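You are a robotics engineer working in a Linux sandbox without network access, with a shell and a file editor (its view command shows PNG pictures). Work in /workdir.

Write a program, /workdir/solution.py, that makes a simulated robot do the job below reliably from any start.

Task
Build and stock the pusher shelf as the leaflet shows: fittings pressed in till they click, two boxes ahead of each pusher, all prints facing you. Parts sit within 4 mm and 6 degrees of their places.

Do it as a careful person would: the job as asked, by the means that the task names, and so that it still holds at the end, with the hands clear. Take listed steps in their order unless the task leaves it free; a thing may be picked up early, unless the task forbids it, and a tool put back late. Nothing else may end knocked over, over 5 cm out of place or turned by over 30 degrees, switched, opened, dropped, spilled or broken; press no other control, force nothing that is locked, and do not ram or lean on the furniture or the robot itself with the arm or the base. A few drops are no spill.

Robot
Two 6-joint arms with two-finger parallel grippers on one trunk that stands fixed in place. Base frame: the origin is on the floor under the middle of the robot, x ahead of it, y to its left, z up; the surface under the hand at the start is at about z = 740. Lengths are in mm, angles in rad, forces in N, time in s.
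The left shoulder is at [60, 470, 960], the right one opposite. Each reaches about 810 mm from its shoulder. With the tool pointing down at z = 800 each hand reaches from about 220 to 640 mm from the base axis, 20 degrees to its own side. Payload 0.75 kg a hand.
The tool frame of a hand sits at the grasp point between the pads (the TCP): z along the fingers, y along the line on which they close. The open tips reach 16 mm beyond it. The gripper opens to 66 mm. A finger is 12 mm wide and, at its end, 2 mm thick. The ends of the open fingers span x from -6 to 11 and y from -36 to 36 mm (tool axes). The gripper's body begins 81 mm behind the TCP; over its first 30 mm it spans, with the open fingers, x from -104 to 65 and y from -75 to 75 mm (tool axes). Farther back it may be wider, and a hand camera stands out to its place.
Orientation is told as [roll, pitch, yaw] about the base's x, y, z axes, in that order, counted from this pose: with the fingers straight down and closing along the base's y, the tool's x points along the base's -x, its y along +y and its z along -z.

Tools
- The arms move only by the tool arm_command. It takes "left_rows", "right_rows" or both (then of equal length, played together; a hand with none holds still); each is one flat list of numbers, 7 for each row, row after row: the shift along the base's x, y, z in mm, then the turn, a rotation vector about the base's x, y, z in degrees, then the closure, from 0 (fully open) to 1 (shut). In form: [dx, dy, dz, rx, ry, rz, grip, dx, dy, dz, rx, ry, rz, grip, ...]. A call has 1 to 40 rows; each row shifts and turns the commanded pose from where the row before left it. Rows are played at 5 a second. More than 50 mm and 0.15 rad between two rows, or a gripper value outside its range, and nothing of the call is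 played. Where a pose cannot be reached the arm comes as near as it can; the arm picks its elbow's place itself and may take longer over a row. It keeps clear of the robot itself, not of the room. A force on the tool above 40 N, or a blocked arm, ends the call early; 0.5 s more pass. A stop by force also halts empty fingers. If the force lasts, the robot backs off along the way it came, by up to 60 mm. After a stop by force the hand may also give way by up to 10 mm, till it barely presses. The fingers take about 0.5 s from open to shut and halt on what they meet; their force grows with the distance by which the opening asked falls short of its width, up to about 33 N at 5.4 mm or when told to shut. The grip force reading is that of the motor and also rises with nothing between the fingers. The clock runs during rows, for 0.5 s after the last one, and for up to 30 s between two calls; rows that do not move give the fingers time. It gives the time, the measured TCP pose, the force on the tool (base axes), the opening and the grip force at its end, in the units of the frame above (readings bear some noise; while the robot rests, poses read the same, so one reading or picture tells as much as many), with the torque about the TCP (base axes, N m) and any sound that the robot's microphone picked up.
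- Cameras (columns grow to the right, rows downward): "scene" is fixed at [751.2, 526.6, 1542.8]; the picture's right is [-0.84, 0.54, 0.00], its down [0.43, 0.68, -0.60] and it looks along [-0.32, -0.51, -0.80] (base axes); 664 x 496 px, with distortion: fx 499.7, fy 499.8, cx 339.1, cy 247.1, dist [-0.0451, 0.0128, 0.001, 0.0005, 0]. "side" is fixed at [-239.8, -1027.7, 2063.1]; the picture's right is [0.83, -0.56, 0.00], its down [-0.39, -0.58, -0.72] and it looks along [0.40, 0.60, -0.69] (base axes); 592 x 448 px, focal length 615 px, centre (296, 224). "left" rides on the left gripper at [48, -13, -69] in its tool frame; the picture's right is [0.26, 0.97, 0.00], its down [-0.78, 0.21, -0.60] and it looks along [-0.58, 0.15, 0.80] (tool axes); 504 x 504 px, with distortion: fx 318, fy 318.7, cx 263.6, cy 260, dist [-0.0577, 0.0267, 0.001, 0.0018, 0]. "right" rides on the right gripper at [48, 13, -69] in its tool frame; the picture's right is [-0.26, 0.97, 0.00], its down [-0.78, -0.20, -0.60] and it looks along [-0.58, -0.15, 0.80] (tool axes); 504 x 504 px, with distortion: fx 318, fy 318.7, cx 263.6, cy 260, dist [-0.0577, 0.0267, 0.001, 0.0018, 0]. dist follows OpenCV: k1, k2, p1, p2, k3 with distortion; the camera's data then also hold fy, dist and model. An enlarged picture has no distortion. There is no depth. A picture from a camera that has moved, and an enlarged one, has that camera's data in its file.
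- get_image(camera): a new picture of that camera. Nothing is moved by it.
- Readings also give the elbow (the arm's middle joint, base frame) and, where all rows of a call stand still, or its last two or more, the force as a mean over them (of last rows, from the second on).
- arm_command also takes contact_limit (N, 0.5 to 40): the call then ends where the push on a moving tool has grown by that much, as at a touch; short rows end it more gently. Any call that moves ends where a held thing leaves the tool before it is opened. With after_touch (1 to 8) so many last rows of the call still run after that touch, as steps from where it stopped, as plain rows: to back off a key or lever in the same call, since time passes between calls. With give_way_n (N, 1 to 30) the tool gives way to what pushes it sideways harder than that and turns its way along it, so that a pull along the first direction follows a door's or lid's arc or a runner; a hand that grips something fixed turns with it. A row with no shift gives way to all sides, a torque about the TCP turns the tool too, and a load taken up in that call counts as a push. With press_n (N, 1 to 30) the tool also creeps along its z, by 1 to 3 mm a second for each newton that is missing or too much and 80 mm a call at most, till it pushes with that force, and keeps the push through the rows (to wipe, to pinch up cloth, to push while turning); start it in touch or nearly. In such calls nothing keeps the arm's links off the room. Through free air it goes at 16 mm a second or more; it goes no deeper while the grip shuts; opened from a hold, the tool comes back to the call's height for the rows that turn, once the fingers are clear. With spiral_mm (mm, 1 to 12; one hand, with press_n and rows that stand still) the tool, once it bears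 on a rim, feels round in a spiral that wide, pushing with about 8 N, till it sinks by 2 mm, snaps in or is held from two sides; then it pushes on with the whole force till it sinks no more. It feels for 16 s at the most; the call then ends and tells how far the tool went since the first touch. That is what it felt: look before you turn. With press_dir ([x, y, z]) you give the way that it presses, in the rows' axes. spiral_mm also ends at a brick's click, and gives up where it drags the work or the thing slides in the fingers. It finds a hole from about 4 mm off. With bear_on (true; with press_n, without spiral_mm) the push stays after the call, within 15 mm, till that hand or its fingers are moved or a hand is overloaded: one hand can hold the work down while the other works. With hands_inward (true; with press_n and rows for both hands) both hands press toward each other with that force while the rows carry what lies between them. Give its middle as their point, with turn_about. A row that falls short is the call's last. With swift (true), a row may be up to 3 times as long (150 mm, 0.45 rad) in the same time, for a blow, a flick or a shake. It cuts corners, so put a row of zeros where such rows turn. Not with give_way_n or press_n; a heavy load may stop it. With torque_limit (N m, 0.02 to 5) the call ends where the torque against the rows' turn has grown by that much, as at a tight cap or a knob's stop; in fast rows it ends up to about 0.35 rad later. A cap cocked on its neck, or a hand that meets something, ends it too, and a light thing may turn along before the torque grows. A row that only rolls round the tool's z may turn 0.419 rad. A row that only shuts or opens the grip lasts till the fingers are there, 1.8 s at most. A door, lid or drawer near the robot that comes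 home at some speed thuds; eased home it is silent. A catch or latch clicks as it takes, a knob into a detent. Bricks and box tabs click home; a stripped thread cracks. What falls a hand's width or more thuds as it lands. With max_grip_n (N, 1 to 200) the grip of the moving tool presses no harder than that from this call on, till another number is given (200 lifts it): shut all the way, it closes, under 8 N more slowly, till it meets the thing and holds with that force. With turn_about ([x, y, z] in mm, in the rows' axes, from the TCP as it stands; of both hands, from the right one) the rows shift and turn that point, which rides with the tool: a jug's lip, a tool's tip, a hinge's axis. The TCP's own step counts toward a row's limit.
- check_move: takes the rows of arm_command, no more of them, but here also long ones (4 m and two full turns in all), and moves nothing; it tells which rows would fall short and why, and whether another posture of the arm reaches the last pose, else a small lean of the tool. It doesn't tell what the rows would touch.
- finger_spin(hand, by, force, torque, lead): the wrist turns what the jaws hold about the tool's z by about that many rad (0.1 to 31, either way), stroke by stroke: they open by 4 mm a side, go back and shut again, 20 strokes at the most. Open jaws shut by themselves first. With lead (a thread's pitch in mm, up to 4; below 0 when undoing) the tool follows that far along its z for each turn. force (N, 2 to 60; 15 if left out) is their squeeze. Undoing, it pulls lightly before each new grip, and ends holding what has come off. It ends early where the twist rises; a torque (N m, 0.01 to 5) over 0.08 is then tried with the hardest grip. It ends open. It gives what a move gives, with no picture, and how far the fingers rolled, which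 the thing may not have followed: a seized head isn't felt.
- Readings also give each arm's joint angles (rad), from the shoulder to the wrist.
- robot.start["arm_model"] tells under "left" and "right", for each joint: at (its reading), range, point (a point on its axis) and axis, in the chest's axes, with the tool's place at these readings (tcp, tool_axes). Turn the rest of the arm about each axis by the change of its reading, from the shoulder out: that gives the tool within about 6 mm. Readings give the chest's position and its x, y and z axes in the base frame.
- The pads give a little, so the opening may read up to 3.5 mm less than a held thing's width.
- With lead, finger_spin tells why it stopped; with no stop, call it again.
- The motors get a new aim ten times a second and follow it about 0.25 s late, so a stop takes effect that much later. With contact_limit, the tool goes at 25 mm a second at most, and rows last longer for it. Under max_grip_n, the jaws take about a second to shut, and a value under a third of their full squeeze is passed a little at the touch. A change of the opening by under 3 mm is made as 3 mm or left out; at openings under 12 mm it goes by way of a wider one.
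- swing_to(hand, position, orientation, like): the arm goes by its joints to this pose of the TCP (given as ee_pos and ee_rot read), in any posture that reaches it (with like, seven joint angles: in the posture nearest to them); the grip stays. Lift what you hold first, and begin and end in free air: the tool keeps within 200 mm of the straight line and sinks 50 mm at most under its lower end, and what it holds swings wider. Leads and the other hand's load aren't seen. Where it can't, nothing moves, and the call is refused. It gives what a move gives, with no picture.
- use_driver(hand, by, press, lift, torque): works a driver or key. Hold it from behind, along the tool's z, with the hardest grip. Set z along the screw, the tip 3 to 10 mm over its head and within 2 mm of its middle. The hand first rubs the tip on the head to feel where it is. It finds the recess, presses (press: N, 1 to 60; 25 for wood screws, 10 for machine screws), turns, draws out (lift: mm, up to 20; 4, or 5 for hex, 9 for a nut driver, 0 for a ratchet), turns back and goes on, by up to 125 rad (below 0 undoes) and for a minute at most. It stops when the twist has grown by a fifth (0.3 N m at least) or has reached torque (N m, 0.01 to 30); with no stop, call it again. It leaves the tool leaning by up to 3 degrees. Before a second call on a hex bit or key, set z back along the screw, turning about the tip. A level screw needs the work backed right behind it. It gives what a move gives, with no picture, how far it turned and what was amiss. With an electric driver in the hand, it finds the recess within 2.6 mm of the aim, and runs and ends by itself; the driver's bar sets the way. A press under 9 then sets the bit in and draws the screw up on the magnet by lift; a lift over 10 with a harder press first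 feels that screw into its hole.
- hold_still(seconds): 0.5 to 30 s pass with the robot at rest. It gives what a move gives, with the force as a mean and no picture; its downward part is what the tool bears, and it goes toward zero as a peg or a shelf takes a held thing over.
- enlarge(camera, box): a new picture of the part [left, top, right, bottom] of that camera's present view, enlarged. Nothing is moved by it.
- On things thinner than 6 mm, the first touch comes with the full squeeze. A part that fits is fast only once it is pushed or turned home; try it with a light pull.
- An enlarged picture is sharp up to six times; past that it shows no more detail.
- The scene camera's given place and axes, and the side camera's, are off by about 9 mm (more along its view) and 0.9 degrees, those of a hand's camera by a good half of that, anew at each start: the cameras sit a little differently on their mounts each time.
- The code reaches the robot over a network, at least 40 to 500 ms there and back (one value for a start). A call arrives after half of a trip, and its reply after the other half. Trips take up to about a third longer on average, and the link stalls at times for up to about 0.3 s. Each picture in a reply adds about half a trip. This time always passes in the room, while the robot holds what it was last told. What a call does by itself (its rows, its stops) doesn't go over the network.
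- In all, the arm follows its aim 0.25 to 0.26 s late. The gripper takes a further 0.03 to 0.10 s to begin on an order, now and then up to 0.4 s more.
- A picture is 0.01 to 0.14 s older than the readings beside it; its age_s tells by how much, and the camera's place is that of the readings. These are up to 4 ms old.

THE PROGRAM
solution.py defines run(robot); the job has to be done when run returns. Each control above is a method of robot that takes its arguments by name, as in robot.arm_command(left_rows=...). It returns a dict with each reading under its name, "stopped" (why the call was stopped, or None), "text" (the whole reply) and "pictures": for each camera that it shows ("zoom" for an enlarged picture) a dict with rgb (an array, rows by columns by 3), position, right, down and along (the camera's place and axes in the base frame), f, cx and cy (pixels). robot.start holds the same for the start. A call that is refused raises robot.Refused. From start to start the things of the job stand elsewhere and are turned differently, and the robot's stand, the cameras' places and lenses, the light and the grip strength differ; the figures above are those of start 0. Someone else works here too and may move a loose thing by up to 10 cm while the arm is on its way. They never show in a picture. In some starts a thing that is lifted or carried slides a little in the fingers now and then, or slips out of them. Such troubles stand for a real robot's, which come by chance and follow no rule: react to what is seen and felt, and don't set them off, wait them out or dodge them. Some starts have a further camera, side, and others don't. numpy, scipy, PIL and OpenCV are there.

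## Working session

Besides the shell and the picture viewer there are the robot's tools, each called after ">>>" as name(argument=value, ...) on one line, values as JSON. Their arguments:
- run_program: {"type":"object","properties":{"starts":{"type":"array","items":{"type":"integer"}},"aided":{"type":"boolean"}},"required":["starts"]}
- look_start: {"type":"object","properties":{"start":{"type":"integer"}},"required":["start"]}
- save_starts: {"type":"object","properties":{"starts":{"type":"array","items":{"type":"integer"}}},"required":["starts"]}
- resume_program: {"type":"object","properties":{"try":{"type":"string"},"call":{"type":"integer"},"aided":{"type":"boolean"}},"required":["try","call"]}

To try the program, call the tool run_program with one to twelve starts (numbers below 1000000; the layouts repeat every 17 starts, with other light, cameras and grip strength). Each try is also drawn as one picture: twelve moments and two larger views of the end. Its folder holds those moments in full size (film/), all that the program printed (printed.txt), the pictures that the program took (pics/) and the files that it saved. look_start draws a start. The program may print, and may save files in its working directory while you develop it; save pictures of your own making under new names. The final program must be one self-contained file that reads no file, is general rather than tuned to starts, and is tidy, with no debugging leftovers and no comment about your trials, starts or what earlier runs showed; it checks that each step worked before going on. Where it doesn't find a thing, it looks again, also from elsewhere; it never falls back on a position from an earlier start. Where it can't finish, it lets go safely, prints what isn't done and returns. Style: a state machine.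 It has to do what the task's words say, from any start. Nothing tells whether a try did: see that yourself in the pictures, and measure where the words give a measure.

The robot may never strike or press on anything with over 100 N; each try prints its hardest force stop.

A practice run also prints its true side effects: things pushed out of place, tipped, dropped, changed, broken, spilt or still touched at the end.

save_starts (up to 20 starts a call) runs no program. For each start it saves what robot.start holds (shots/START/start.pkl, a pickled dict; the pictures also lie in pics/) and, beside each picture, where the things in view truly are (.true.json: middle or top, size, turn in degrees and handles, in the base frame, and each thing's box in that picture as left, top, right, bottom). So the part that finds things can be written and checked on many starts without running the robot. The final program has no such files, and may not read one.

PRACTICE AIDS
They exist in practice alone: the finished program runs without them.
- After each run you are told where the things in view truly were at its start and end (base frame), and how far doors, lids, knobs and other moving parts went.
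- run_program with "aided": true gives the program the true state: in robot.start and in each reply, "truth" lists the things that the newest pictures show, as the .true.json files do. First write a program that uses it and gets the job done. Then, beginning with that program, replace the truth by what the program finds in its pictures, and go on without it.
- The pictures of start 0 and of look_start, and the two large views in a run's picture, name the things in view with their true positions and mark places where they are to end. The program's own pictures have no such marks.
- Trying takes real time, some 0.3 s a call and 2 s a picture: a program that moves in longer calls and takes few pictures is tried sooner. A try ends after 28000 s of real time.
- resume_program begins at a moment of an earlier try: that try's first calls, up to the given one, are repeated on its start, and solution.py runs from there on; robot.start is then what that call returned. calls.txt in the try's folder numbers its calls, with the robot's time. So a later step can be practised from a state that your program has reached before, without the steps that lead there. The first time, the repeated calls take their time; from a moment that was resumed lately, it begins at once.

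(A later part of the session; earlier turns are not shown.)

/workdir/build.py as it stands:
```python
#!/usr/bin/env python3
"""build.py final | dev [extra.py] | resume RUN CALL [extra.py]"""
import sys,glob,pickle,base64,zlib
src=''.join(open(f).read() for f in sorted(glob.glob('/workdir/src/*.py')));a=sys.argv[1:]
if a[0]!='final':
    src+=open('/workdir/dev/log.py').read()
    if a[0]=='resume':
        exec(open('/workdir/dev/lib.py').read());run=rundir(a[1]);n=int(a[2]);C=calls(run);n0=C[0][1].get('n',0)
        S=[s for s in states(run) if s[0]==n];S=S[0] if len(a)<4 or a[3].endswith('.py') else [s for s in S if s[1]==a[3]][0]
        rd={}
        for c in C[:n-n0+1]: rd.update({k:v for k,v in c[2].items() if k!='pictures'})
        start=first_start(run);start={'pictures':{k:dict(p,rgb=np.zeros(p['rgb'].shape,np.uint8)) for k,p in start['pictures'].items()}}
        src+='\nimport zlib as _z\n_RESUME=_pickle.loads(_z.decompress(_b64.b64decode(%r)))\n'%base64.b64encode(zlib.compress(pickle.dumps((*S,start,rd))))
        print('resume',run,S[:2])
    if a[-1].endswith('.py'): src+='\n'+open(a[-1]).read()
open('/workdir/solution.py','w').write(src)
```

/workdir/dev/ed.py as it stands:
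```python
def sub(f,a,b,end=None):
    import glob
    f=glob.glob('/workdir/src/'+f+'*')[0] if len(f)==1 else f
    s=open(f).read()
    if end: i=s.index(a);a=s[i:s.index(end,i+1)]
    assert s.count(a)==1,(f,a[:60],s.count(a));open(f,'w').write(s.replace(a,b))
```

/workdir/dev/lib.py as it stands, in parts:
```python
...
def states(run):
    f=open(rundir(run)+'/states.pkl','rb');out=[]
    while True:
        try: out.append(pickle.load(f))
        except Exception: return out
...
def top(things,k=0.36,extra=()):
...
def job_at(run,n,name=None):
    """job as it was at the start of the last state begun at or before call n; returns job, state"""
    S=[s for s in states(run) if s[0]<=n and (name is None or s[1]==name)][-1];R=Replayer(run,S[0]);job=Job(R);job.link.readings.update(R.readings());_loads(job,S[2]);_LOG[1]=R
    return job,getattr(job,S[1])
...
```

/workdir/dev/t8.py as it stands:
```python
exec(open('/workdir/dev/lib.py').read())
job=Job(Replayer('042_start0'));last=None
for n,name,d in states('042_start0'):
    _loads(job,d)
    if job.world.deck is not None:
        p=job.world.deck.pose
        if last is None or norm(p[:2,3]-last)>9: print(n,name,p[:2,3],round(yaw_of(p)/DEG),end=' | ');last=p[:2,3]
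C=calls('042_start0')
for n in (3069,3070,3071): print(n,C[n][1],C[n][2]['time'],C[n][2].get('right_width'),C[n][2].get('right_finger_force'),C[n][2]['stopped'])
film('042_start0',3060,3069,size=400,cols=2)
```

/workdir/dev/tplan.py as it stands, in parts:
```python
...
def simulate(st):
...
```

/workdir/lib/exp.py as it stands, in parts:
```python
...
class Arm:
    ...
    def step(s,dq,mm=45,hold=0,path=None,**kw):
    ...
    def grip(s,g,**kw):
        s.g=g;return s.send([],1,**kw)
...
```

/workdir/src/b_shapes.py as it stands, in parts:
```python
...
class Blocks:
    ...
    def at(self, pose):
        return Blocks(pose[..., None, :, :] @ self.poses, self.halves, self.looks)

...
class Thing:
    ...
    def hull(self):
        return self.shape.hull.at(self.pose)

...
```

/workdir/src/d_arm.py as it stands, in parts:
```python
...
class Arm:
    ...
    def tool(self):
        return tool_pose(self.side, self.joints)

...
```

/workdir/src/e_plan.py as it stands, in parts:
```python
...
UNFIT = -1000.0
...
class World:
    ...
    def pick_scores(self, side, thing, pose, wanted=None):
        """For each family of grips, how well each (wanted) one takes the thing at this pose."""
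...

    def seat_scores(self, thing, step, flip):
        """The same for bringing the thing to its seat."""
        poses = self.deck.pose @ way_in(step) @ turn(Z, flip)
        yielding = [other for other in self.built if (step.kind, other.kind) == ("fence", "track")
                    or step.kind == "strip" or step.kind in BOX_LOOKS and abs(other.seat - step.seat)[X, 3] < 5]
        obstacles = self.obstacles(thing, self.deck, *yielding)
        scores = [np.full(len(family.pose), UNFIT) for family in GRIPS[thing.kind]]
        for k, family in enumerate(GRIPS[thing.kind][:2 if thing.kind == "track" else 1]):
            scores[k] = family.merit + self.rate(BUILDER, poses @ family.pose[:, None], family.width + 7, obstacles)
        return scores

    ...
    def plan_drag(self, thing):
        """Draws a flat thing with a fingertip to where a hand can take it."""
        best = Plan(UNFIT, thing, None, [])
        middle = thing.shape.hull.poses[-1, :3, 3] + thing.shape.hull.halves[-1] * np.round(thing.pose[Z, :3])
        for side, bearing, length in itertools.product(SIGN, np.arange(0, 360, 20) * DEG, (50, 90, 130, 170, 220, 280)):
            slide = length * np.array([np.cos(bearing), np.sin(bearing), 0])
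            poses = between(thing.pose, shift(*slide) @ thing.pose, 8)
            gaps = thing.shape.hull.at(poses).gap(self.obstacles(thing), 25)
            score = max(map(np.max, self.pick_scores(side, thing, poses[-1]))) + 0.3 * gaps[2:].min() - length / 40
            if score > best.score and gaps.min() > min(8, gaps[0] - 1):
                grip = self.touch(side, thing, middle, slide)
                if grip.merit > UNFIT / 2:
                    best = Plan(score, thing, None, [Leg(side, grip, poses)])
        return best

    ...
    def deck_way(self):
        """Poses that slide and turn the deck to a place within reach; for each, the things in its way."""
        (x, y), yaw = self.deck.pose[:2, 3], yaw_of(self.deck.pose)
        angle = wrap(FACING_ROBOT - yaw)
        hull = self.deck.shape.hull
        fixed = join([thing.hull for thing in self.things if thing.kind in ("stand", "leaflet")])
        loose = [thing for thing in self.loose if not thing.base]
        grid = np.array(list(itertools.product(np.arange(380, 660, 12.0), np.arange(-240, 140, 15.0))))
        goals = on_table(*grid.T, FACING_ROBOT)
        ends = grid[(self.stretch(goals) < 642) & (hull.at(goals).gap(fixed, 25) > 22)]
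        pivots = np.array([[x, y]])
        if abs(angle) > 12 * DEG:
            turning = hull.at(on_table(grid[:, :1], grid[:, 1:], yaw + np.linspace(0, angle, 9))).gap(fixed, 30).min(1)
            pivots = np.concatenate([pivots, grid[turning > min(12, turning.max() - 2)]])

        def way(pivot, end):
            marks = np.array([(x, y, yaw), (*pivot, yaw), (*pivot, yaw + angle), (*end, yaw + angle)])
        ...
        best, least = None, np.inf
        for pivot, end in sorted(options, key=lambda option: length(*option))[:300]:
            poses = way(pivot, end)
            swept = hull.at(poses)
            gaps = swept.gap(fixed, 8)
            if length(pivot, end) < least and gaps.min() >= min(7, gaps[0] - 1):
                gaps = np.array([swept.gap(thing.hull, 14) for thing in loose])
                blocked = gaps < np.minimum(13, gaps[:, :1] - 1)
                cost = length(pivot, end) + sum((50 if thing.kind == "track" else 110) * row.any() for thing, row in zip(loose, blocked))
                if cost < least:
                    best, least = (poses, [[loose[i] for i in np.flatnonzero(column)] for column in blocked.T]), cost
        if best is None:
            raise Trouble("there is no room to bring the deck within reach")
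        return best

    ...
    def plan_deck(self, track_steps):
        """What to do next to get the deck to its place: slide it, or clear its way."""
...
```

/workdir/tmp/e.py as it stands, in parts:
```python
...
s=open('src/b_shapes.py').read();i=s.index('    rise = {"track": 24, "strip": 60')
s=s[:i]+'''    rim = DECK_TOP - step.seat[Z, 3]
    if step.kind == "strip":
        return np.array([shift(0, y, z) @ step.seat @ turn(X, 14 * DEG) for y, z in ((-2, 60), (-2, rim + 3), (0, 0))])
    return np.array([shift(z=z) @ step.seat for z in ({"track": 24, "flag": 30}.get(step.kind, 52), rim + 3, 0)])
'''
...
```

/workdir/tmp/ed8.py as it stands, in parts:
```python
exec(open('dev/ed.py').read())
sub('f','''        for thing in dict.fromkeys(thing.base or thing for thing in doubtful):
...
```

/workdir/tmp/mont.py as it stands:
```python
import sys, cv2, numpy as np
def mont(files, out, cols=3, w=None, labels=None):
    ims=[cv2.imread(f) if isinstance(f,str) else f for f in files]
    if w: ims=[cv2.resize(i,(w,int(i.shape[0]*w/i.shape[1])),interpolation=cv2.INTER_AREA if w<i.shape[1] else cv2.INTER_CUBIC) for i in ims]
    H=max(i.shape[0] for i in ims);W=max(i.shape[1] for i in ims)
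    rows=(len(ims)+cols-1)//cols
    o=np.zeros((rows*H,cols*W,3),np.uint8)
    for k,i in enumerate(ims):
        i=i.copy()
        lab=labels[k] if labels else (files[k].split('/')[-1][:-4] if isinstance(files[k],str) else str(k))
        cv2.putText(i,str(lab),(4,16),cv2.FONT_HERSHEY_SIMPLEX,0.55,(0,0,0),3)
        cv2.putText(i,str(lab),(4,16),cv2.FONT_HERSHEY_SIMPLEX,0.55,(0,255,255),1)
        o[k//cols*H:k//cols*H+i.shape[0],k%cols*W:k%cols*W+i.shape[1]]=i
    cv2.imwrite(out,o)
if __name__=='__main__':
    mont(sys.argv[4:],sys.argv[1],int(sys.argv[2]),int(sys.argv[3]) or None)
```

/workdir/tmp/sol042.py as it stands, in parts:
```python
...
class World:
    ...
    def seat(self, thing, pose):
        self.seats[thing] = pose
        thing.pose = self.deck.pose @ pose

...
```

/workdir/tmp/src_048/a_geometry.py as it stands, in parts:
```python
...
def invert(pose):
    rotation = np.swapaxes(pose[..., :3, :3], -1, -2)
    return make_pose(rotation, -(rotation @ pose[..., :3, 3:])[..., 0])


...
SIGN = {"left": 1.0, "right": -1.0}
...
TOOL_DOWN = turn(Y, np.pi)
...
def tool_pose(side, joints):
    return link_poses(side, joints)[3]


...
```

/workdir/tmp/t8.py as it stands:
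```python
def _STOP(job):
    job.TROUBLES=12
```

```bash
cd /workdir; export OMP_NUM_THREADS=1 OPENBLAS_NUM_THREADS=1; cat > tmp/q.py <<'E'
__name__='x'
exec(open('/workdir/dev/tplan.py').read())
w,todo=simulate(301)
poses,bl=w.deck_way();way=list(dict.fromkeys(t for ts in bl for t in ts));print([(t.kind,t.middle) for t in way],poses[-1][:2,3],[len(b) for b in bl])
print([[max(map(np.max,w.pick_scores(s,t,t.pose))) for s in SIGN] for t in way])
for k in range(3): print(bool(w.plan_deck([s for s in todo if s.kind=='track'])))
cv2.imwrite('tmp/a.png',top(w.things,0.7,[w.deck.shape.hull.at(poses[-1])]))
E
python3 tmp/q.py | cut -c1-300
```

```text
301 2s tr>r20 tr>r19 tr>r32 DECKl41:15(517,56,-88) FAIL deck
[('divider', array([635.3, 133.5, 746.2]))] [ 560. -165.] [0, 0, 1, 1, 1, 1, 1, 1, 1, 1, 1, 0, 0, 0, 0, 0, 0, 0, 0, 0]
[[np.float64(-1000.0), np.float64(-1000.0)]]
False
False
False
```

View /workdir/tmp/a.png

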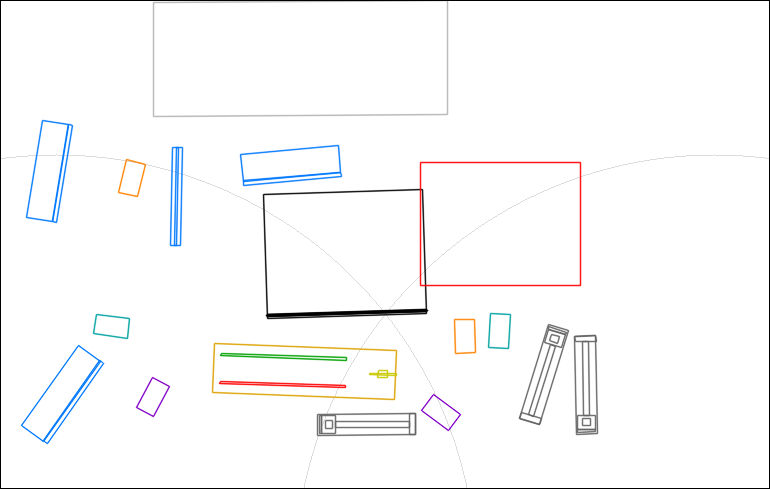

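```bash
cd /workdir; python3 - <<'E'
exec(open('dev/ed.py').read())
sub('e',"""        loose = [thing for thing in self.loose if not thing.base]
        grid""","""        loose = [thing for thing in self.loose if not thing.base]
        efforts = np.array([600 if self.best_pick(thing, thing.pose) < UNFIT / 2 else 50 if thing.kind == "track" else 110 for thing in loose])
        grid""")
sub('e',"""sum((50 if thing.kind == "track" else 110) * row.any() for thing, row in zip(loose, blocked))""","""efforts @ blocked.any(1)""")
sub('e',"""    def seat_scores(self, thing, step, flip):
        \"\"\"The same for bringing the thing to its seat.\"\"\"""","""    def best_pick(self, thing, pose, sides=SIGN):
        return max(scores.max() for side in sides for scores in self.pick_scores(side, thing, pose))

    def seat_scores(self, thing, step, flip):
        \"\"\"For each family of grips, how well each one brings the thing to its seat.\"\"\"""")
sub('e',"score = max(map(np.max, self.pick_scores(side, thing, poses[-1]))) + 0.3","score = self.best_pick(thing, poses[-1], [side]) + 0.3")
E
export OMP_NUM_THREADS=1 OPENBLAS_NUM_THREADS=1; time python3 dev/tplan.py "[301]+[k*100+i for k in (4,5,6) for i in range(17)]" > tmp/tp.log 2>&1; grep -c . tmp/tp.log; grep -E "FAIL|room|Error" tmp/tp.log | sed -E 's/ (di|fe|te|pu|or|st|fl)[0-9]+\/[0-9]+(t[0-9]+)?//g' | cut -c1-400
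```

```text
52
real	4m5.373s
user	7m19.549s
sys	0m23.576s
```

```bash
cd /workdir; export OMP_NUM_THREADS=1 OPENBLAS_NUM_THREADS=1; cat > dev/dry.py <<'E'
exec(open('/workdir/dev/lib.py').read())
import traceback
class Dry:
    """moves ideally, shows the old pictures"""
    Refused=ZeroDivisionError
    def __init__(s,R,job):
        s.start=R.start;s.job=job;s.n=R.n;s.t=0;s.pics={}
        for n,kw,r in R.C[:R.n+12]:
            if n in('get_image','enlarge'): s.pics[n,kw['camera']]=r
    def get_image(s,camera): return {'pictures':s.pics['get_image',camera]['pictures']}
    def enlarge(s,camera,box): return {'pictures':{'zoom':s.pics['get_image',camera]['pictures'][camera]}}
    def arm_command(s,**kw):
        out={'text':'','stopped':None}
        for side in SIGN:
            if side+'_rows' in kw and len(kw)==1:
                a=s.job.arms[side];T=tool_pose(side,a.aim)@invert(TOOL_DOWN);out[side+'_ee_pos']=T[:3,3];out[side+'_ee_rot']=Rotation.from_matrix(T[:3,:3]).as_euler('xyz')
                out[side+'_width']=a.width if a.load else 66*(1-a.closure)
        return out
def dry(run,n,name,steps=1):
    job,st=job_at(run,n,name);job.link.robot=Dry(job.link.robot,job)
    for k in range(steps):
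        t=time.time()
        try: nm=st.__name__;st=st();print(run,nm,'->',st and st.__name__,'%.0fs'%(time.time()-t),[a.tool[:3,3].round() for a in job.arms.values()])
        except Trouble as e: print(run,nm,'trouble',e);st=job.recover
        except Exception: traceback.print_exc();break
    return job
E
cat > tmp/q.py <<'E'
exec(open('/workdir/dev/dry.py').read())
dry('048_start62',1010,'press_home',3)
dry('048_start62',1000,'stock',2)
dry('048_start62',735,'fit_in',1)
S=[s for s in states('048_start54') if s[1]=='check'];print([s[0] for s in S]);dry('048_start54',S[-1][0],'check',2)
S=[s for s in states('048_start56') if s[1]=='choose'];print([s[0] for s in S][:14])
E
python3 tmp/q.py 2>&1 | cut -c1-250; grep -n "TROUBLE" runs/048_start56/log.txt | head -8
```

```text
048_start62 press_home -> check 0s [array([386.,  79., 935.]), array([456., -77., 894.])]
048_start62 check trouble the deck is not where it was
048_start62 recover -> check 0s [array([381.,  81., 911.]), array([ 337., -152.,  931.])]
048_start62 stock trouble the deck is not where it was
048_start62 recover -> insert 0s [array([386.,  81., 934.]), array([429., -80., 939.])]
048_start62 fit_in trouble the deck is not where it was
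[819, 889, 943, 1011, 1044, 1104, 1140]
048_start54 check trouble the deck is not where it was
048_start54 recover -> check 0s [array([405.,  78., 879.]), array([ 241., -216.,  913.])]
[64, 82, 100, 120, 150, 184, 214, 244, 274, 291, 308, 333, 368, 408]
79:  TROUBLE in choose there is no way to go on with the left track
96:  TROUBLE in choose there is no way to go on with the left track
113:  TROUBLE in choose there is no way to go on with the left track
130:  TROUBLE in choose there is no way to go on with the left track
337:  TROUBLE in pick the left hand has missed the divider
474:  TROUBLE in choose no teal is known
482:  TROUBLE in choose no teal is known
490:  TROUBLE in choose no teal is known
```

```bash
cd /workdir; export OMP_NUM_THREADS=1 OPENBLAS_NUM_THREADS=1; cat > tmp/q.py <<'E'
exec(open('/workdir/dev/lib.py').read())
for n in (184,214,244):
    job,st=job_at('048_start56',n,'choose')
    try: r=st();p=job.plan;print(n,r.__name__,p.thing.kind,p.step and p.step.name,round(p.score),[(l.side,l.grip.width) for l in p.legs])
    except Trouble as e: print(n,e)
E
python3 tmp/q.py 2>&1 | cut -c1-250; rm -rf tmp/src_050; cp -r src tmp/src_050; ./build.py dev tmp/t8.py
```

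```text
184 reach track None -1 [('right', 30)]
214 reach track None -1 [('right', 30)]
244 reach track None -1 [('right', 30)]
```

>>> run_program(starts=[66,67,68,69,70,71,73,74,76,77,78,81])

```text
start 66: the program ran to its end; ended at 1816 s after 995 calls; force stops 0; side effects: none; picture: runs/050_start66/film.png
truly, at the start (base frame, mm): pusher shelf deck middle [545.0, 51.0, 748.0], turned -96.0 degrees; eye cream box middle [348.0, 386.0, 781.0], turned 127.0 degrees; eye cream box middle [377.0, -259.0, 781.0], turned 63.0 degrees; neck cream box middle [410.0, 314.0, 781.0], turned 97.0 degrees; neck cream box middle [445.0, -124.0, 781.0], turned -149.0 degrees; hand cream box middle [347.0, 291.0, 781.0], turned 55.0 degrees; hand cream box middle [407.0, -186.0, 781.0], turned -156.0 degrees; price strip middle [350.0, 87.0, 764.0], turned -92.0 degrees; lane divider middle [575.0, 207.0, 762.0], turned -86.0 degrees; lane divider middle [581.0, 241.0, 762.0], turned -90.0 degrees; lane divider middle [546.0, 297.0, 745.0], turned 112.0 degrees; lane divider middle [520.0, 393.0, 745.0], turned 103.0 degrees; front fence middle [390.0, 86.0, 771.0], turned -92.0 degrees; pusher track middle [573.0, -131.0, 750.0], turned -94.0 degrees; pusher track middle [609.0, -198.0, 750.0], turned -97.0 degrees; pusher track middle [475.0, -324.0, 751.0], turned 152.0 degrees
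truly, at the end (base frame, mm): pusher shelf deck middle [549.0, -149.0, 748.0], turned -90.0 degrees; eye cream box middle [495.0, -80.0, 801.0], turned -90.0 degrees; eye cream box middle [523.0, -79.0, 801.0], turned -90.0 degrees; neck cream box middle [496.0, -138.0, 801.0], turned -90.0 degrees; neck cream box middle [524.0, -135.0, 801.0], turned -90.0 degrees; hand cream box middle [496.0, -191.0, 801.0], turned -90.0 degrees; hand cream box middle [524.0, -189.0, 801.0], turned -90.0 degrees; price strip middle [467.0, -135.0, 764.0], turned -90.0 degrees; lane divider middle [557.0, -163.0, 773.0], turned 90.0 degrees; lane divider middle [558.0, -219.0, 773.0], turned 90.0 degrees; lane divider middle [557.0, -107.0, 773.0], turned 90.0 degrees; lane divider middle [557.0, -51.0, 773.0], turned -90.0 degrees; front fence middle [480.0, -135.0, 773.0], turned -90.0 degrees; pusher track middle [557.0, -135.0, 762.0], turned -90.0 degrees; pusher track middle [557.0, -79.0, 762.0], turned -90.0 degrees; pusher track middle [557.0, -191.0, 762.0], turned -90.0 degrees
Trouble: the track is not where it was
The right track is in.
The middle track is in.
The left track is in.
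The divider 1 is in.
The divider 4 is in.
The divider 2 is in.
The divider 3 is in.
The fence is in.
The first teal box is in.
The second teal box is in.
The first purple box is in.
The second purple box is in.
The first orange box is in.
The second orange box is in.
The price strip is in.
The flag is in.
The shelf is built and stocked.

start 67: the program ran to its end; ended at 2234 s after 1261 calls; force stops 0; side effects: none; picture: runs/050_start67/film.png
truly, at the start (base frame, mm): pusher shelf deck middle [495.0, 16.0, 748.0], turned -84.0 degrees; eye cream box middle [310.0, 260.0, 781.0], turned 75.0 degrees; eye cream box middle [310.0, -283.0, 781.0], turned 137.0 degrees; neck cream box middle [352.0, 359.0, 781.0], turned 41.0 degrees; neck cream box middle [376.0, -278.0, 781.0], turned -102.0 degrees; hand cream box middle [412.0, 239.0, 781.0], turned 166.0 degrees; hand cream box middle [348.0, -174.0, 781.0], turned -43.0 degrees; price strip middle [300.0, 81.0, 764.0], turned -88.0 degrees; lane divider middle [514.0, 168.0, 762.0], turned -93.0 degrees; lane divider middle [532.0, 214.0, 762.0], turned -90.0 degrees; lane divider middle [622.0, 374.0, 745.0], turned 92.0 degrees; lane divider middle [570.0, 288.0, 745.0], turned 103.0 degrees; front fence middle [340.0, 82.0, 771.0], turned -88.0 degrees; pusher track middle [556.0, -143.0, 750.0], turned -87.0 degrees; pusher track middle [594.0, -196.0, 750.0], turned 88.0 degrees; pusher track middle [635.0, -266.0, 750.0], turned 105.0 degrees
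truly, at the end (base frame, mm): pusher shelf deck middle [468.0, -83.0, 748.0], turned -88.0 degrees; eye cream box middle [413.0, -17.0, 801.0], turned -88.0 degrees; eye cream box middle [441.0, -13.0, 801.0], turned -88.0 degrees; neck cream box middle [414.0, -71.0, 801.0], turned -88.0 degrees; neck cream box middle [442.0, -70.0, 801.0], turned -88.0 degrees; hand cream box middle [416.0, -125.0, 802.0], turned -88.0 degrees; hand cream box middle [444.0, -123.0, 802.0], turned -88.0 degrees; price strip middle [386.0, -72.0, 764.0], turned -88.0 degrees; lane divider middle [477.0, -97.0, 773.0], turned 91.0 degrees; lane divider middle [478.0, -153.0, 773.0], turned 92.0 degrees; lane divider middle [474.0, 15.0, 773.0], turned 92.0 degrees; lane divider middle [475.0, -41.0, 773.0], turned 92.0 degrees; front fence middle [398.0, -71.0, 773.0], turned -88.0 degrees; pusher track middle [476.0, -69.0, 762.0], turned -88.0 degrees; pusher track middle [477.0, -125.0, 762.0], turned -88.0 degrees; pusher track middle [474.0, -13.0, 762.0], turned -88.0 degrees
Trouble: the stand and the boxes are not all to be seen
The right track is in.
The middle track is in.
The left track is in.
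The divider 4 is in.
The divider 3 is in.
The divider 1 is in.
The divider 2 is not in its seat.
Trouble: there is no way to go on with the divider 2
Trouble: there is no way to go on with the divider 2
Trouble: there is no way to go on with the divider 2
Trouble: there is no way to go on with the divider 2
The divider 2 is in.
The fence is in.
The first teal box is in.
Trouble: the teal has been moved
The second teal box is in.
The first purple box is in.
The second purple box is in.
The first orange box is in.
The second orange box is in.
The price strip is in.
The flag is in.
The shelf is built and stocked.

start 68: the program ran to its end; ended at 1545 s after 915 calls; force stops 0; side effects: none; picture: runs/050_start68/film.png
truly, at the start (base frame, mm): pusher shelf deck middle [493.0, -25.0, 748.0], turned -90.0 degrees; eye cream box middle [364.0, 176.0, 781.0], turned -174.0 degrees; eye cream box middle [455.0, -206.0, 781.0], turned -36.0 degrees; neck cream box middle [609.0, 360.0, 781.0], turned 85.0 degrees; neck cream box middle [392.0, -316.0, 781.0], turned 159.0 degrees; hand cream box middle [335.0, 313.0, 781.0], turned 103.0 degrees; hand cream box middle [294.0, -343.0, 781.0], turned -167.0 degrees; price strip middle [288.0, -48.0, 764.0], turned -84.0 degrees; lane divider middle [557.0, 194.0, 745.0], turned 132.0 degrees; lane divider middle [629.0, 57.0, 745.0], turned -3.0 degrees; lane divider middle [411.0, 274.0, 745.0], turned 162.0 degrees; lane divider middle [533.0, 292.0, 762.0], turned -86.0 degrees; front fence middle [328.0, -44.0, 771.0], turned -84.0 degrees; pusher track middle [585.0, -178.0, 750.0], turned 97.0 degrees; pusher track middle [570.0, -254.0, 750.0], turned -96.0 degrees; pusher track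 middle [498.0, -364.0, 751.0], turned -155.0 degrees
truly, at the end (base frame, mm): pusher shelf deck middle [470.0, -92.0, 748.0], turned -89.0 degrees; eye cream box middle [416.0, -24.0, 802.0], turned -89.0 degrees; eye cream box middle [444.0, -22.0, 801.0], turned -89.0 degrees; neck cream box middle [417.0, -78.0, 802.0], turned -89.0 degrees; neck cream box middle [445.0, -79.0, 801.0], turned -89.0 degrees; hand cream box middle [418.0, -135.0, 801.0], turned -89.0 degrees; hand cream box middle [446.0, -134.0, 801.0], turned -89.0 degrees; price strip middle [388.0, -80.0, 764.0], turned -89.0 degrees; lane divider middle [478.0, -50.0, 773.0], turned 91.0 degrees; lane divider middle [480.0, -162.0, 773.0], turned 91.0 degrees; lane divider middle [477.0, 6.0, 773.0], turned 91.0 degrees; lane divider middle [479.0, -106.0, 773.0], turned 91.0 degrees; front fence middle [401.0, -80.0, 773.0], turned -89.0 degrees; pusher track middle [478.0, -78.0, 762.0], turned -89.0 degrees; pusher track middle [477.0, -22.0, 762.0], turned -89.0 degrees; pusher track middle [480.0, -134.0, 762.0], turned -89.0 degrees
The right track is in.
The middle track is in.
The left track is in.
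The divider 3 is in.
The divider 1 is in.
The divider 2 is in.
Trouble: the left arm cannot reach that far
Trouble: the left arm cannot reach that far
The divider 4 is in.
The fence is in.
The first teal box is in.
The second teal box is in.
The first purple box is in.
The second purple box is in.
The first orange box is in.
The second orange box is in.
The price strip is in.
The flag is in.
The shelf is built and stocked.

start 69: the program ran to its end; ended at 1902 s after 1093 calls; force stops 0; side effects: none; picture: runs/050_start69/film.png
truly, at the start (base frame, mm): pusher shelf deck middle [503.0, 118.0, 748.0], turned -88.0 degrees; eye cream box middle [415.0, 391.0, 781.0], turned 82.0 degrees; eye cream box middle [410.0, -163.0, 781.0], turned 177.0 degrees; neck cream box middle [308.0, 331.0, 781.0], turned 152.0 degrees; neck cream box middle [291.0, -79.0, 781.0], turned -126.0 degrees; hand cream box middle [626.0, 361.0, 781.0], turned 167.0 degrees; hand cream box middle [398.0, -114.0, 781.0], turned 2.0 degrees; price strip middle [331.0, 148.0, 764.0], turned -92.0 degrees; lane divider middle [597.0, 297.0, 762.0], turned -91.0 degrees; lane divider middle [644.0, 133.0, 745.0], turned 4.0 degrees; lane divider middle [636.0, 480.0, 745.0], turned 80.0 degrees; lane divider middle [318.0, 461.0, 745.0], turned 54.0 degrees; front fence middle [371.0, 146.0, 771.0], turned -92.0 degrees; pusher track middle [534.0, -51.0, 750.0], turned -98.0 degrees; pusher track middle [586.0, -121.0, 750.0], turned 84.0 degrees; pusher track middle [567.0, -235.0, 751.0], turned -126.0 degrees
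truly, at the end (base frame, mm): pusher shelf deck middle [492.0, -110.0, 748.0], turned -90.0 degrees; eye cream box middle [439.0, -40.0, 801.0], turned -90.0 degrees; eye cream box middle [467.0, -39.0, 801.0], turned -90.0 degrees; neck cream box middle [439.0, -95.0, 801.0], turned -90.0 degrees; neck cream box middle [467.0, -95.0, 801.0], turned -90.0 degrees; hand cream box middle [439.0, -153.0, 801.0], turned -90.0 degrees; hand cream box middle [467.0, -152.0, 801.0], turned -90.0 degrees; price strip middle [412.0, -96.0, 764.0], turned -90.0 degrees; lane divider middle [501.0, -180.0, 773.0], turned 90.0 degrees; lane divider middle [501.0, -124.0, 773.0], turned 90.0 degrees; lane divider middle [501.0, -68.0, 773.0], turned 90.0 degrees; lane divider middle [501.0, -12.0, 773.0], turned -90.0 degrees; front fence middle [423.0, -96.0, 773.0], turned -90.0 degrees; pusher track middle [501.0, -96.0, 762.0], turned -90.0 degrees; pusher track middle [501.0, -152.0, 762.0], turned -90.0 degrees; pusher track middle [501.0, -40.0, 762.0], turned -90.0 degrees
The right track is in.
The middle track is in.
The left track is in.
The divider 1 is in.
The divider 4 is in.
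The divider 2 is in.
The divider 3 is in.
The fence is in.
The first teal box is in.
The second teal box is in.
The first purple box is in.
The second purple box is in.
The first orange box is in.
The second orange box is in.
Trouble: the price strip does not go in
The price strip is in.
The flag is in.
The shelf is built and stocked.

start 70: the program ran to its end; ended at 1522 s after 962 calls; force stops 0; side effects: none; picture: runs/050_start70/film.png
truly, at the start (base frame, mm): pusher shelf deck middle [563.0, -88.0, 748.0], turned -179.0 degrees; eye cream box middle [690.0, 228.0, 781.0], turned 90.0 degrees; eye cream box middle [489.0, -354.0, 781.0], turned 37.0 degrees; neck cream box middle [330.0, 235.0, 781.0], turned -15.0 degrees; neck cream box middle [366.0, -291.0, 781.0], turned -84.0 degrees; hand cream box middle [431.0, 305.0, 781.0], turned 48.0 degrees; hand cream box middle [304.0, -256.0, 781.0], turned 12.0 degrees; price strip middle [347.0, -54.0, 764.0], turned -96.0 degrees; lane divider middle [598.0, 121.0, 762.0], turned -97.0 degrees; lane divider middle [345.0, 141.0, 745.0], turned 87.0 degrees; lane divider middle [628.0, 76.0, 762.0], turned -92.0 degrees; lane divider middle [473.0, 214.0, 762.0], turned -88.0 degrees; front fence middle [387.0, -58.0, 771.0], turned -96.0 degrees; pusher track middle [375.0, -406.0, 750.0], turned -64.0 degrees; pusher track middle [518.0, -258.0, 750.0], turned 124.0 degrees; pusher track middle [651.0, -305.0, 750.0], turned 18.0 degrees
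truly, at the end (base frame, mm): pusher shelf deck middle [523.0, -114.0, 748.0], turned -89.0 degrees; eye cream box middle [469.0, -44.0, 801.0], turned -89.0 degrees; eye cream box middle [497.0, -44.0, 801.0], turned -89.0 degrees; neck cream box middle [469.0, -101.0, 801.0], turned -89.0 degrees; neck cream box middle [497.0, -98.0, 801.0], turned -89.0 degrees; hand cream box middle [470.0, -157.0, 801.0], turned -89.0 degrees; hand cream box middle [498.0, -154.0, 801.0], turned -89.0 degrees; price strip middle [441.0, -101.0, 764.0], turned -89.0 degrees; lane divider middle [531.0, -128.0, 773.0], turned -89.0 degrees; lane divider middle [530.0, -16.0, 773.0], turned 91.0 degrees; lane divider middle [531.0, -72.0, 773.0], turned 91.0 degrees; lane divider middle [532.0, -184.0, 773.0], turned 91.0 degrees; front fence middle [453.0, -101.0, 773.0], turned -89.0 degrees; pusher track middle [530.0, -44.0, 762.0], turned -89.0 degrees; pusher track middle [532.0, -156.0, 762.0], turned -89.0 degrees; pusher track middle [531.0, -100.0, 762.0], turned -89.0 degrees
The right track is in.
The middle track is in.
The left track is in.
The divider 4 is in.
The divider 1 is in.
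The divider 3 is in.
The divider 2 is in.
The fence is in.
The first teal box is in.
The second teal box is in.
The first purple box is in.
The second purple box is in.
The first orange box is in.
The second orange box is in.
The price strip is in.
The flag is in.
The shelf is built and stocked.

start 71: the program ran to its end; ended at 1597 s after 947 calls; force stops 0; side effects: none; picture: runs/050_start71/film.png
truly, at the start (base frame, mm): pusher shelf deck middle [551.0, 65.0, 748.0], turned -159.0 degrees; eye cream box middle [345.0, 322.0, 781.0], turned 14.0 degrees; eye cream box middle [269.0, -154.0, 781.0], turned 86.0 degrees; neck cream box middle [277.0, 317.0, 781.0], turned -56.0 degrees; neck cream box middle [318.0, -169.0, 781.0], turned 103.0 degrees; hand cream box middle [282.0, 235.0, 781.0], turned 168.0 degrees; hand cream box middle [270.0, -21.0, 781.0], turned -78.0 degrees; price strip middle [321.0, 55.0, 764.0], turned -90.0 degrees; lane divider middle [570.0, 233.0, 745.0], turned -87.0 degrees; lane divider middle [580.0, 380.0, 745.0], turned 103.0 degrees; lane divider middle [531.0, 287.0, 762.0], turned -90.0 degrees; lane divider middle [455.0, 318.0, 747.0], turned -96.0 degrees; front fence middle [361.0, 55.0, 771.0], turned -90.0 degrees; pusher track middle [497.0, -149.0, 750.0], turned 89.0 degrees; pusher track middle [593.0, -333.0, 751.0], turned 177.0 degrees; pusher track middle [457.0, -327.0, 750.0], turned 97.0 degrees
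truly, at the end (base frame, mm): pusher shelf deck middle [482.0, -104.0, 748.0], turned -88.0 degrees; eye cream box middle [455.0, -34.0, 801.0], turned -88.0 degrees; eye cream box middle [427.0, -34.0, 801.0], turned -88.0 degrees; neck cream box middle [429.0, -92.0, 801.0], turned -88.0 degrees; neck cream box middle [457.0, -89.0, 801.0], turned -88.0 degrees; hand cream box middle [430.0, -147.0, 801.0], turned -88.0 degrees; hand cream box middle [459.0, -149.0, 801.0], turned -88.0 degrees; price strip middle [400.0, -93.0, 764.0], turned -88.0 degrees; lane divider middle [493.0, -174.0, 773.0], turned 92.0 degrees; lane divider middle [489.0, -62.0, 773.0], turned 92.0 degrees; lane divider middle [491.0, -118.0, 773.0], turned 92.0 degrees; lane divider middle [488.0, -6.0, 773.0], turned 92.0 degrees; front fence middle [413.0, -93.0, 773.0], turned -88.0 degrees; pusher track middle [490.0, -90.0, 762.0], turned -88.0 degrees; pusher track middle [489.0, -34.0, 762.0], turned -88.0 degrees; pusher track middle [492.0, -146.0, 762.0], turned -88.0 degrees
The right track is in.
The middle track is in.
The left track is in.
The divider 3 is in.
The divider 1 is in.
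The divider 2 is in.
The divider 4 is in.
Trouble: the fence has been moved
The fence is in.
The first teal box is in.
The second teal box is in.
The first purple box is in.
The second purple box is in.
The first orange box is in.
The second orange box is in.
The price strip is in.
The flag is in.
The shelf is built and stocked.

start 73: the program ran to its end; ended at 2566 s after 1300 calls; force stops 1, the hardest at 40 N; side effects: none; picture: runs/050_start73/film.png
truly, at the start (base frame, mm): pusher shelf deck middle [584.0, 56.0, 748.0], turned -88.0 degrees; eye cream box middle [406.0, 319.0, 781.0], turned -19.0 degrees; eye cream box middle [438.0, -94.0, 781.0], turned -5.0 degrees; neck cream box middle [772.0, 390.0, 781.0], turned -71.0 degrees; neck cream box middle [414.0, -194.0, 781.0], turned 5.0 degrees; hand cream box middle [317.0, 232.0, 781.0], turned -101.0 degrees; hand cream box middle [401.0, -279.0, 781.0], turned -153.0 degrees; price strip middle [394.0, 131.0, 764.0], turned -96.0 degrees; lane divider middle [630.0, 243.0, 745.0], turned -99.0 degrees; lane divider middle [571.0, 367.0, 745.0], turned 18.0 degrees; lane divider middle [439.0, 440.0, 745.0], turned -68.0 degrees; lane divider middle [324.0, 392.0, 745.0], turned -175.0 degrees; front fence middle [434.0, 127.0, 771.0], turned -96.0 degrees; pusher track middle [598.0, -103.0, 750.0], turned -95.0 degrees; pusher track middle [552.0, -171.0, 750.0], turned -87.0 degrees; pusher track middle [571.0, -254.0, 750.0], turned 61.0 degrees
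truly, at the end (base frame, mm): pusher shelf deck middle [579.0, -174.0, 748.0], turned -89.0 degrees; eye cream box middle [552.0, -104.0, 801.0], turned -89.0 degrees; eye cream box middle [524.0, -106.0, 801.0], turned -89.0 degrees; neck cream box middle [525.0, -164.0, 801.0], turned -89.0 degrees; neck cream box middle [553.0, -163.0, 801.0], turned -89.0 degrees; hand cream box middle [527.0, -219.0, 801.0], turned -89.0 degrees; hand cream box middle [555.0, -219.0, 801.0], turned -89.0 degrees; price strip middle [498.0, -162.0, 764.0], turned -89.0 degrees; lane divider middle [589.0, -244.0, 773.0], turned -89.0 degrees; lane divider middle [586.0, -132.0, 773.0], turned 91.0 degrees; lane divider middle [585.0, -76.0, 773.0], turned 91.0 degrees; lane divider middle [587.0, -188.0, 773.0], turned -89.0 degrees; front fence middle [509.0, -162.0, 773.0], turned -89.0 degrees; pusher track middle [585.0, -104.0, 762.0], turned -89.0 degrees; pusher track middle [588.0, -216.0, 762.0], turned -89.0 degrees; pusher track middle [587.0, -160.0, 762.0], turned -89.0 degrees
Trouble: the teal has been moved
The right track is in.
The middle track is in.
The left track is in.
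The divider 1 is in.
The divider 2 is in.
Trouble: the left hand has missed the divider
Trouble: the left hand has missed the divider
Trouble: the left hand has missed the divider
Trouble: the left hand has missed the divider
Trouble: the left hand has missed the divider
The divider 3 is in.
The divider 4 is in.
The fence is in.
The first teal box is in.
The second teal box is in.
The first purple box is in.
The second purple box is in.
The first orange box is in.
The second orange box is in.
Trouble: the price strip does not go in
Trouble: the right arm was stopped: stopped in row 7 (right hand): the force on the tool passed its limit at 40 N (the readings are from after the stop); the commanded pose is now the measured one
The price strip is in.
The flag is in.
The shelf is built and stocked.

start 74: the program ran to its end; ended at 2014 s after 1052 calls; force stops 0; side effects: none; picture: runs/050_start74/film.png
truly, at the start (base frame, mm): pusher shelf deck middle [560.0, 14.0, 748.0], turned -88.0 degrees; eye cream box middle [300.0, 296.0, 781.0], turned -141.0 degrees; eye cream box middle [420.0, -205.0, 781.0], turned -93.0 degrees; neck cream box middle [411.0, 285.0, 781.0], turned -31.0 degrees; neck cream box middle [377.0, -276.0, 781.0], turned 145.0 degrees; hand cream box middle [554.0, 402.0, 781.0], turned -21.0 degrees; hand cream box middle [323.0, -190.0, 781.0], turned 148.0 degrees; price strip middle [295.0, 102.0, 764.0], turned -81.0 degrees; lane divider middle [625.0, 241.0, 745.0], turned 1.0 degrees; lane divider middle [463.0, 217.0, 762.0], turned -86.0 degrees; lane divider middle [423.0, 59.0, 745.0], turned 176.0 degrees; lane divider middle [425.0, 353.0, 762.0], turned -89.0 degrees; front fence middle [334.0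, 108.0, 771.0], turned -81.0 degrees; pusher track middle [584.0, -155.0, 750.0], turned -86.0 degrees; pusher track middle [548.0, -224.0, 750.0], turned -86.0 degrees; pusher track middle [491.0, -323.0, 751.0], turned 42.0 degrees
truly, at the end (base frame, mm): pusher shelf deck middle [543.0, -162.0, 748.0], turned -91.0 degrees; eye cream box middle [492.0, -90.0, 801.0], turned -91.0 degrees; eye cream box middle [520.0, -90.0, 801.0], turned -91.0 degrees; neck cream box middle [491.0, -147.0, 801.0], turned -91.0 degrees; neck cream box middle [519.0, -146.0, 801.0], turned -91.0 degrees; hand cream box middle [489.0, -203.0, 801.0], turned -91.0 degrees; hand cream box middle [517.0, -201.0, 801.0], turned -91.0 degrees; price strip middle [464.0, -146.0, 764.0], turned -91.0 degrees; lane divider middle [553.0, -120.0, 773.0], turned 89.0 degrees; lane divider middle [550.0, -232.0, 773.0], turned -91.0 degrees; lane divider middle [554.0, -64.0, 773.0], turned -91.0 degrees; lane divider middle [552.0, -176.0, 773.0], turned 89.0 degrees; front fence middle [475.0, -146.0, 773.0], turned -91.0 degrees; pusher track middle [551.0, -204.0, 762.0], turned -91.0 degrees; pusher track middle [552.0, -148.0, 762.0], turned -91.0 degrees; pusher track middle [554.0, -92.0, 762.0], turned -91.0 degrees
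Trouble: the stand and the boxes are not all to be seen
The right track is in.
Trouble: the track has left the right hand
The middle track is not in its seat.
The middle track is in.
The left track is in.
The divider 4 is in.
The divider 3 is in.
Trouble: the divider has left the left hand
The divider 1 is in.
The divider 2 is in.
The fence is in.
The first teal box is in.
The second teal box is in.
The first purple box is in.
The second purple box is in.
The first orange box is in.
The second orange box is in.
The price strip is in.
The flag is in.
The shelf is built and stocked.

start 76: the program ran to its end; ended at 2192 s after 991 calls; force stops 0; side effects: none; picture: runs/050_start76/film.png
truly, at the start (base frame, mm): pusher shelf deck middle [586.0, 67.0, 748.0], turned -3.0 degrees; eye cream box middle [377.0, 329.0, 781.0], turned 76.0 degrees; eye cream box middle [371.0, -177.0, 781.0], turned -115.0 degrees; neck cream box middle [319.0, 56.0, 781.0], turned -77.0 degrees; neck cream box middle [442.0, -197.0, 781.0], turned -106.0 degrees; hand cream box middle [376.0, 251.0, 781.0], turned -39.0 degrees; hand cream box middle [461.0, -287.0, 781.0], turned 60.0 degrees; price strip middle [370.0, 93.0, 764.0], turned -89.0 degrees; lane divider middle [513.0, 262.0, 745.0], turned 28.0 degrees; lane divider middle [684.0, 275.0, 745.0], turned 87.0 degrees; lane divider middle [495.0, 446.0, 745.0], turned -88.0 degrees; lane divider middle [670.0, 377.0, 762.0], turned -73.0 degrees; front fence middle [410.0, 94.0, 771.0], turned -89.0 degrees; pusher track middle [567.0, -102.0, 750.0], turned 86.0 degrees; pusher track middle [573.0, -166.0, 750.0], turned -84.0 degrees; pusher track middle [562.0, -281.0, 751.0], turned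 -25.0 degrees
truly, at the end (base frame, mm): pusher shelf deck middle [548.0, -153.0, 748.0], turned -90.0 degrees; eye cream box middle [377.0, 329.0, 781.0], turned 76.0 degrees; eye cream box middle [354.0, -172.0, 781.0], turned -107.0 degrees; neck cream box middle [319.0, 56.0, 781.0], turned -77.0 degrees; neck cream box middle [410.0, -183.0, 754.0], turned -107.0 degrees; hand cream box middle [376.0, 251.0, 781.0], turned -39.0 degrees; hand cream box middle [417.0, -305.0, 781.0], turned -77.0 degrees; price strip middle [366.0, 95.0, 764.0], turned -91.0 degrees; lane divider middle [513.0, 262.0, 745.0], turned 28.0 degrees; lane divider middle [684.0, 275.0, 745.0], turned 87.0 degrees; lane divider middle [495.0, 446.0, 745.0], turned -88.0 degrees; lane divider middle [670.0, 377.0, 762.0], turned -73.0 degrees; front fence middle [406.0, 94.0, 771.0], turned -91.0 degrees; pusher track middle [556.0, -139.0, 762.0], turned -90.0 degrees; pusher track middle [459.0, -255.0, 767.0], turned 174.0 degrees; pusher track middle [556.0, -195.0, 762.0], turned -90.0 degrees
Trouble: the track has left the right hand
Trouble: the purple is not where it was
Trouble: the deck does not come to its place
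Trouble: the right hand does not get down to the track
The right track is in.
The middle track is in.
Trouble: no track is known
Trouble: no track is known
Trouble: no track is known
Trouble: no track is known
Trouble: no track is known
Trouble: no track is known
Trouble: no track is known
Trouble: no track is known
Not done: left track, divider 1, divider 2, divider 3, divider 4, fence, first teal box, second teal box, first purple box, second purple box, first orange box, second orange box, price strip, flag

start 77: the program ran to its end; ended at 1966 s after 1038 calls; force stops 0; side effects: none; picture: runs/050_start77/film.png
truly, at the start (base frame, mm): pusher shelf deck middle [557.0, 64.0, 748.0], turned -90.0 degrees; eye cream box middle [384.0, 266.0, 781.0], turned 158.0 degrees; eye cream box middle [331.0, -122.0, 781.0], turned -8.0 degrees; neck cream box middle [341.0, 389.0, 781.0], turned -113.0 degrees; neck cream box middle [457.0, -234.0, 781.0], turned 101.0 degrees; hand cream box middle [315.0, 108.0, 781.0], turned -103.0 degrees; hand cream box middle [437.0, -101.0, 781.0], turned 79.0 degrees; price strip middle [365.0, 113.0, 764.0], turned -89.0 degrees; lane divider middle [657.0, 249.0, 745.0], turned 117.0 degrees; lane divider middle [491.0, 287.0, 745.0], turned 175.0 degrees; lane divider middle [684.0, 390.0, 745.0], turned -15.0 degrees; lane divider middle [509.0, 408.0, 745.0], turned 80.0 degrees; front fence middle [405.0, 113.0, 771.0], turned -89.0 degrees; pusher track middle [615.0, -91.0, 750.0], turned -86.0 degrees; pusher track middle [643.0, -167.0, 750.0], turned -92.0 degrees; pusher track middle [575.0, -279.0, 751.0], turned -40.0 degrees
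truly, at the end (base frame, mm): pusher shelf deck middle [578.0, -207.0, 748.0], turned -89.0 degrees; eye cream box middle [310.0, -2.0, 781.0], turned -90.0 degrees; eye cream box middle [524.0, -138.0, 803.0], turned -89.0 degrees; neck cream box middle [341.0, 389.0, 781.0], turned -113.0 degrees; neck cream box middle [457.0, -234.0, 781.0], turned 101.0 degrees; hand cream box middle [315.0, 108.0, 781.0], turned -103.0 degrees; hand cream box middle [437.0, -101.0, 781.0], turned 79.0 degrees; price strip middle [364.0, 112.0, 764.0], turned -90.0 degrees; lane divider middle [587.0, -221.0, 773.0], turned 91.0 degrees; lane divider middle [585.0, -109.0, 773.0], turned 91.0 degrees; lane divider middle [588.0, -277.0, 773.0], turned -89.0 degrees; lane divider middle [586.0, -165.0, 773.0], turned 91.0 degrees; front fence middle [509.0, -194.0, 773.0], turned -89.0 degrees; pusher track middle [587.0, -193.0, 762.0], turned -89.0 degrees; pusher track middle [588.0, -249.0, 762.0], turned -89.0 degrees; pusher track middle [586.0, -137.0, 762.0], turned -89.0 degrees
The right track is in.
The middle track is in.
The left track is in.
The divider 1 is in.
The divider 2 is in.
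The divider 3 is in.
The divider 4 is in.
The fence is in.
The first teal box is in.
Trouble: the teal has been moved
Trouble: the teal has been moved
Trouble: no teal is known
Trouble: no teal is known
Trouble: no teal is known
Trouble: the teal has been moved
Trouble: the teal has been moved
Trouble: the teal has been moved
Trouble: the teal has been moved
Trouble: no teal is known
Trouble: no teal is known
Trouble: the teal has been moved
Not done: second teal box, first purple box, second purple box, first orange box, second orange box, price strip, flag

start 78: the program ran to its end; ended at 2048 s after 1024 calls; force stops 0; side effects: none; picture: runs/050_start78/film.png
truly, at the start (base frame, mm): pusher shelf deck middle [569.0, 12.0, 748.0], turned 8.0 degrees; eye cream box middle [357.0, 192.0, 781.0], turned -100.0 degrees; eye cream box middle [278.0, -285.0, 781.0], turned -180.0 degrees; neck cream box middle [331.0, 275.0, 781.0], turned 115.0 degrees; neck cream box middle [410.0, -140.0, 781.0], turned 82.0 degrees; hand cream box middle [304.0, 348.0, 781.0], turned 155.0 degrees; hand cream box middle [544.0, -268.0, 781.0], turned 163.0 degrees; price strip middle [298.0, 18.0, 764.0], turned -90.0 degrees; lane divider middle [486.0, 173.0, 745.0], turned 91.0 degrees; lane divider middle [679.0, 348.0, 745.0], turned -10.0 degrees; lane divider middle [547.0, 262.0, 745.0], turned 65.0 degrees; lane divider middle [560.0, 371.0, 745.0], turned -54.0 degrees; front fence middle [338.0, 17.0, 771.0], turned -90.0 degrees; pusher track middle [609.0, -147.0, 750.0], turned -106.0 degrees; pusher track middle [442.0, -207.0, 750.0], turned -96.0 degrees; pusher track middle [390.0, -339.0, 751.0], turned -49.0 degrees
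truly, at the end (base frame, mm): pusher shelf deck middle [464.0, -92.0, 748.0], turned -90.0 degrees; eye cream box middle [411.0, -21.0, 801.0], turned -90.0 degrees; eye cream box middle [439.0, -20.0, 801.0], turned -90.0 degrees; neck cream box middle [411.0, -77.0, 801.0], turned -90.0 degrees; neck cream box middle [439.0, -77.0, 801.0], turned -90.0 degrees; hand cream box middle [412.0, -132.0, 801.0], turned -90.0 degrees; hand cream box middle [440.0, -132.0, 801.0], turned -90.0 degrees; price strip middle [383.0, -79.0, 764.0], turned -90.0 degrees; lane divider middle [473.0, -50.0, 773.0], turned 90.0 degrees; lane divider middle [473.0, -162.0, 773.0], turned 90.0 degrees; lane divider middle [473.0, -106.0, 773.0], turned 90.0 degrees; lane divider middle [472.0, 6.0, 773.0], turned -90.0 degrees; front fence middle [395.0, -78.0, 773.0], turned -90.0 degrees; pusher track middle [473.0, -134.0, 762.0], turned -90.0 degrees; pusher track middle [473.0, -22.0, 762.0], turned -90.0 degrees; pusher track middle [473.0, -78.0, 762.0], turned -90.0 degrees
The right track is in.
The middle track is in.
The left track is in.
The divider 1 is in.
The divider 2 is in.
The divider 3 is in.
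The divider 4 is in.
The fence is in.
The first teal box is in.
Trouble: the teal has been moved
The second teal box is in.
The first purple box is in.
The second purple box is in.
The first orange box is in.
The second orange box is in.
The price strip is in.
The flag is in.
The shelf is built and stocked.

start 81: the program ran to its end; ended at 1677 s after 931 calls; force stops 0; side effects: none; picture: runs/050_start81/film.png
truly, at the start (base frame, mm): pusher shelf deck middle [525.0, 28.0, 748.0], turned -90.0 degrees; eye cream box middle [394.0, 300.0, 781.0], turned -17.0 degrees; eye cream box middle [477.0, -146.0, 781.0], turned 49.0 degrees; neck cream box middle [330.0, 379.0, 781.0], turned -11.0 degrees; neck cream box middle [346.0, -163.0, 781.0], turned -122.0 degrees; hand cream box middle [400.0, 377.0, 781.0], turned 6.0 degrees; hand cream box middle [370.0, -253.0, 781.0], turned -92.0 degrees; price strip middle [286.0, 49.0, 764.0], turned -91.0 degrees; lane divider middle [592.0, 191.0, 762.0], turned -72.0 degrees; lane divider middle [347.0, 208.0, 745.0], turned 111.0 degrees; lane divider middle [517.0, 286.0, 762.0], turned -113.0 degrees; lane divider middle [722.0, 341.0, 745.0], turned -80.0 degrees; front fence middle [326.0, 48.0, 771.0], turned -91.0 degrees; pusher track middle [590.0, -153.0, 750.0], turned 84.0 degrees; pusher track middle [578.0, -227.0, 750.0], turned -89.0 degrees; pusher track middle [473.0, -310.0, 750.0], turned -67.0 degrees
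truly, at the end (base frame, mm): pusher shelf deck middle [480.0, -95.0, 748.0], turned -89.0 degrees; eye cream box middle [425.0, -26.0, 802.0], turned -89.0 degrees; eye cream box middle [453.0, -28.0, 801.0], turned -89.0 degrees; neck cream box middle [426.0, -81.0, 801.0], turned -89.0 degrees; neck cream box middle [454.0, -83.0, 801.0], turned -89.0 degrees; hand cream box middle [427.0, -140.0, 802.0], turned -89.0 degrees; hand cream box middle [455.0, -138.0, 801.0], turned -89.0 degrees; price strip middle [400.0, -82.0, 764.0], turned -89.0 degrees; lane divider middle [489.0, -165.0, 773.0], turned -89.0 degrees; lane divider middle [486.0, 3.0, 773.0], turned -89.0 degrees; lane divider middle [488.0, -109.0, 773.0], turned -89.0 degrees; lane divider middle [487.0, -53.0, 773.0], turned -89.0 degrees; front fence middle [410.0, -82.0, 773.0], turned -89.0 degrees; pusher track middle [488.0, -81.0, 762.0], turned -89.0 degrees; pusher track middle [487.0, -25.0, 762.0], turned -89.0 degrees; pusher track middle [489.0, -137.0, 762.0], turned -89.0 degrees
The right track is in.
The middle track is in.
The left track is in.
The divider 3 is in.
The divider 4 is in.
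The divider 1 is in.
The divider 2 is in.
The fence is in.
The first teal box is in.
The second teal box is in.
The first purple box is in.
The second purple box is in.
The first orange box is in.
The second orange box is in.
The price strip is in.
The flag is in.
The shelf is built and stocked.
```

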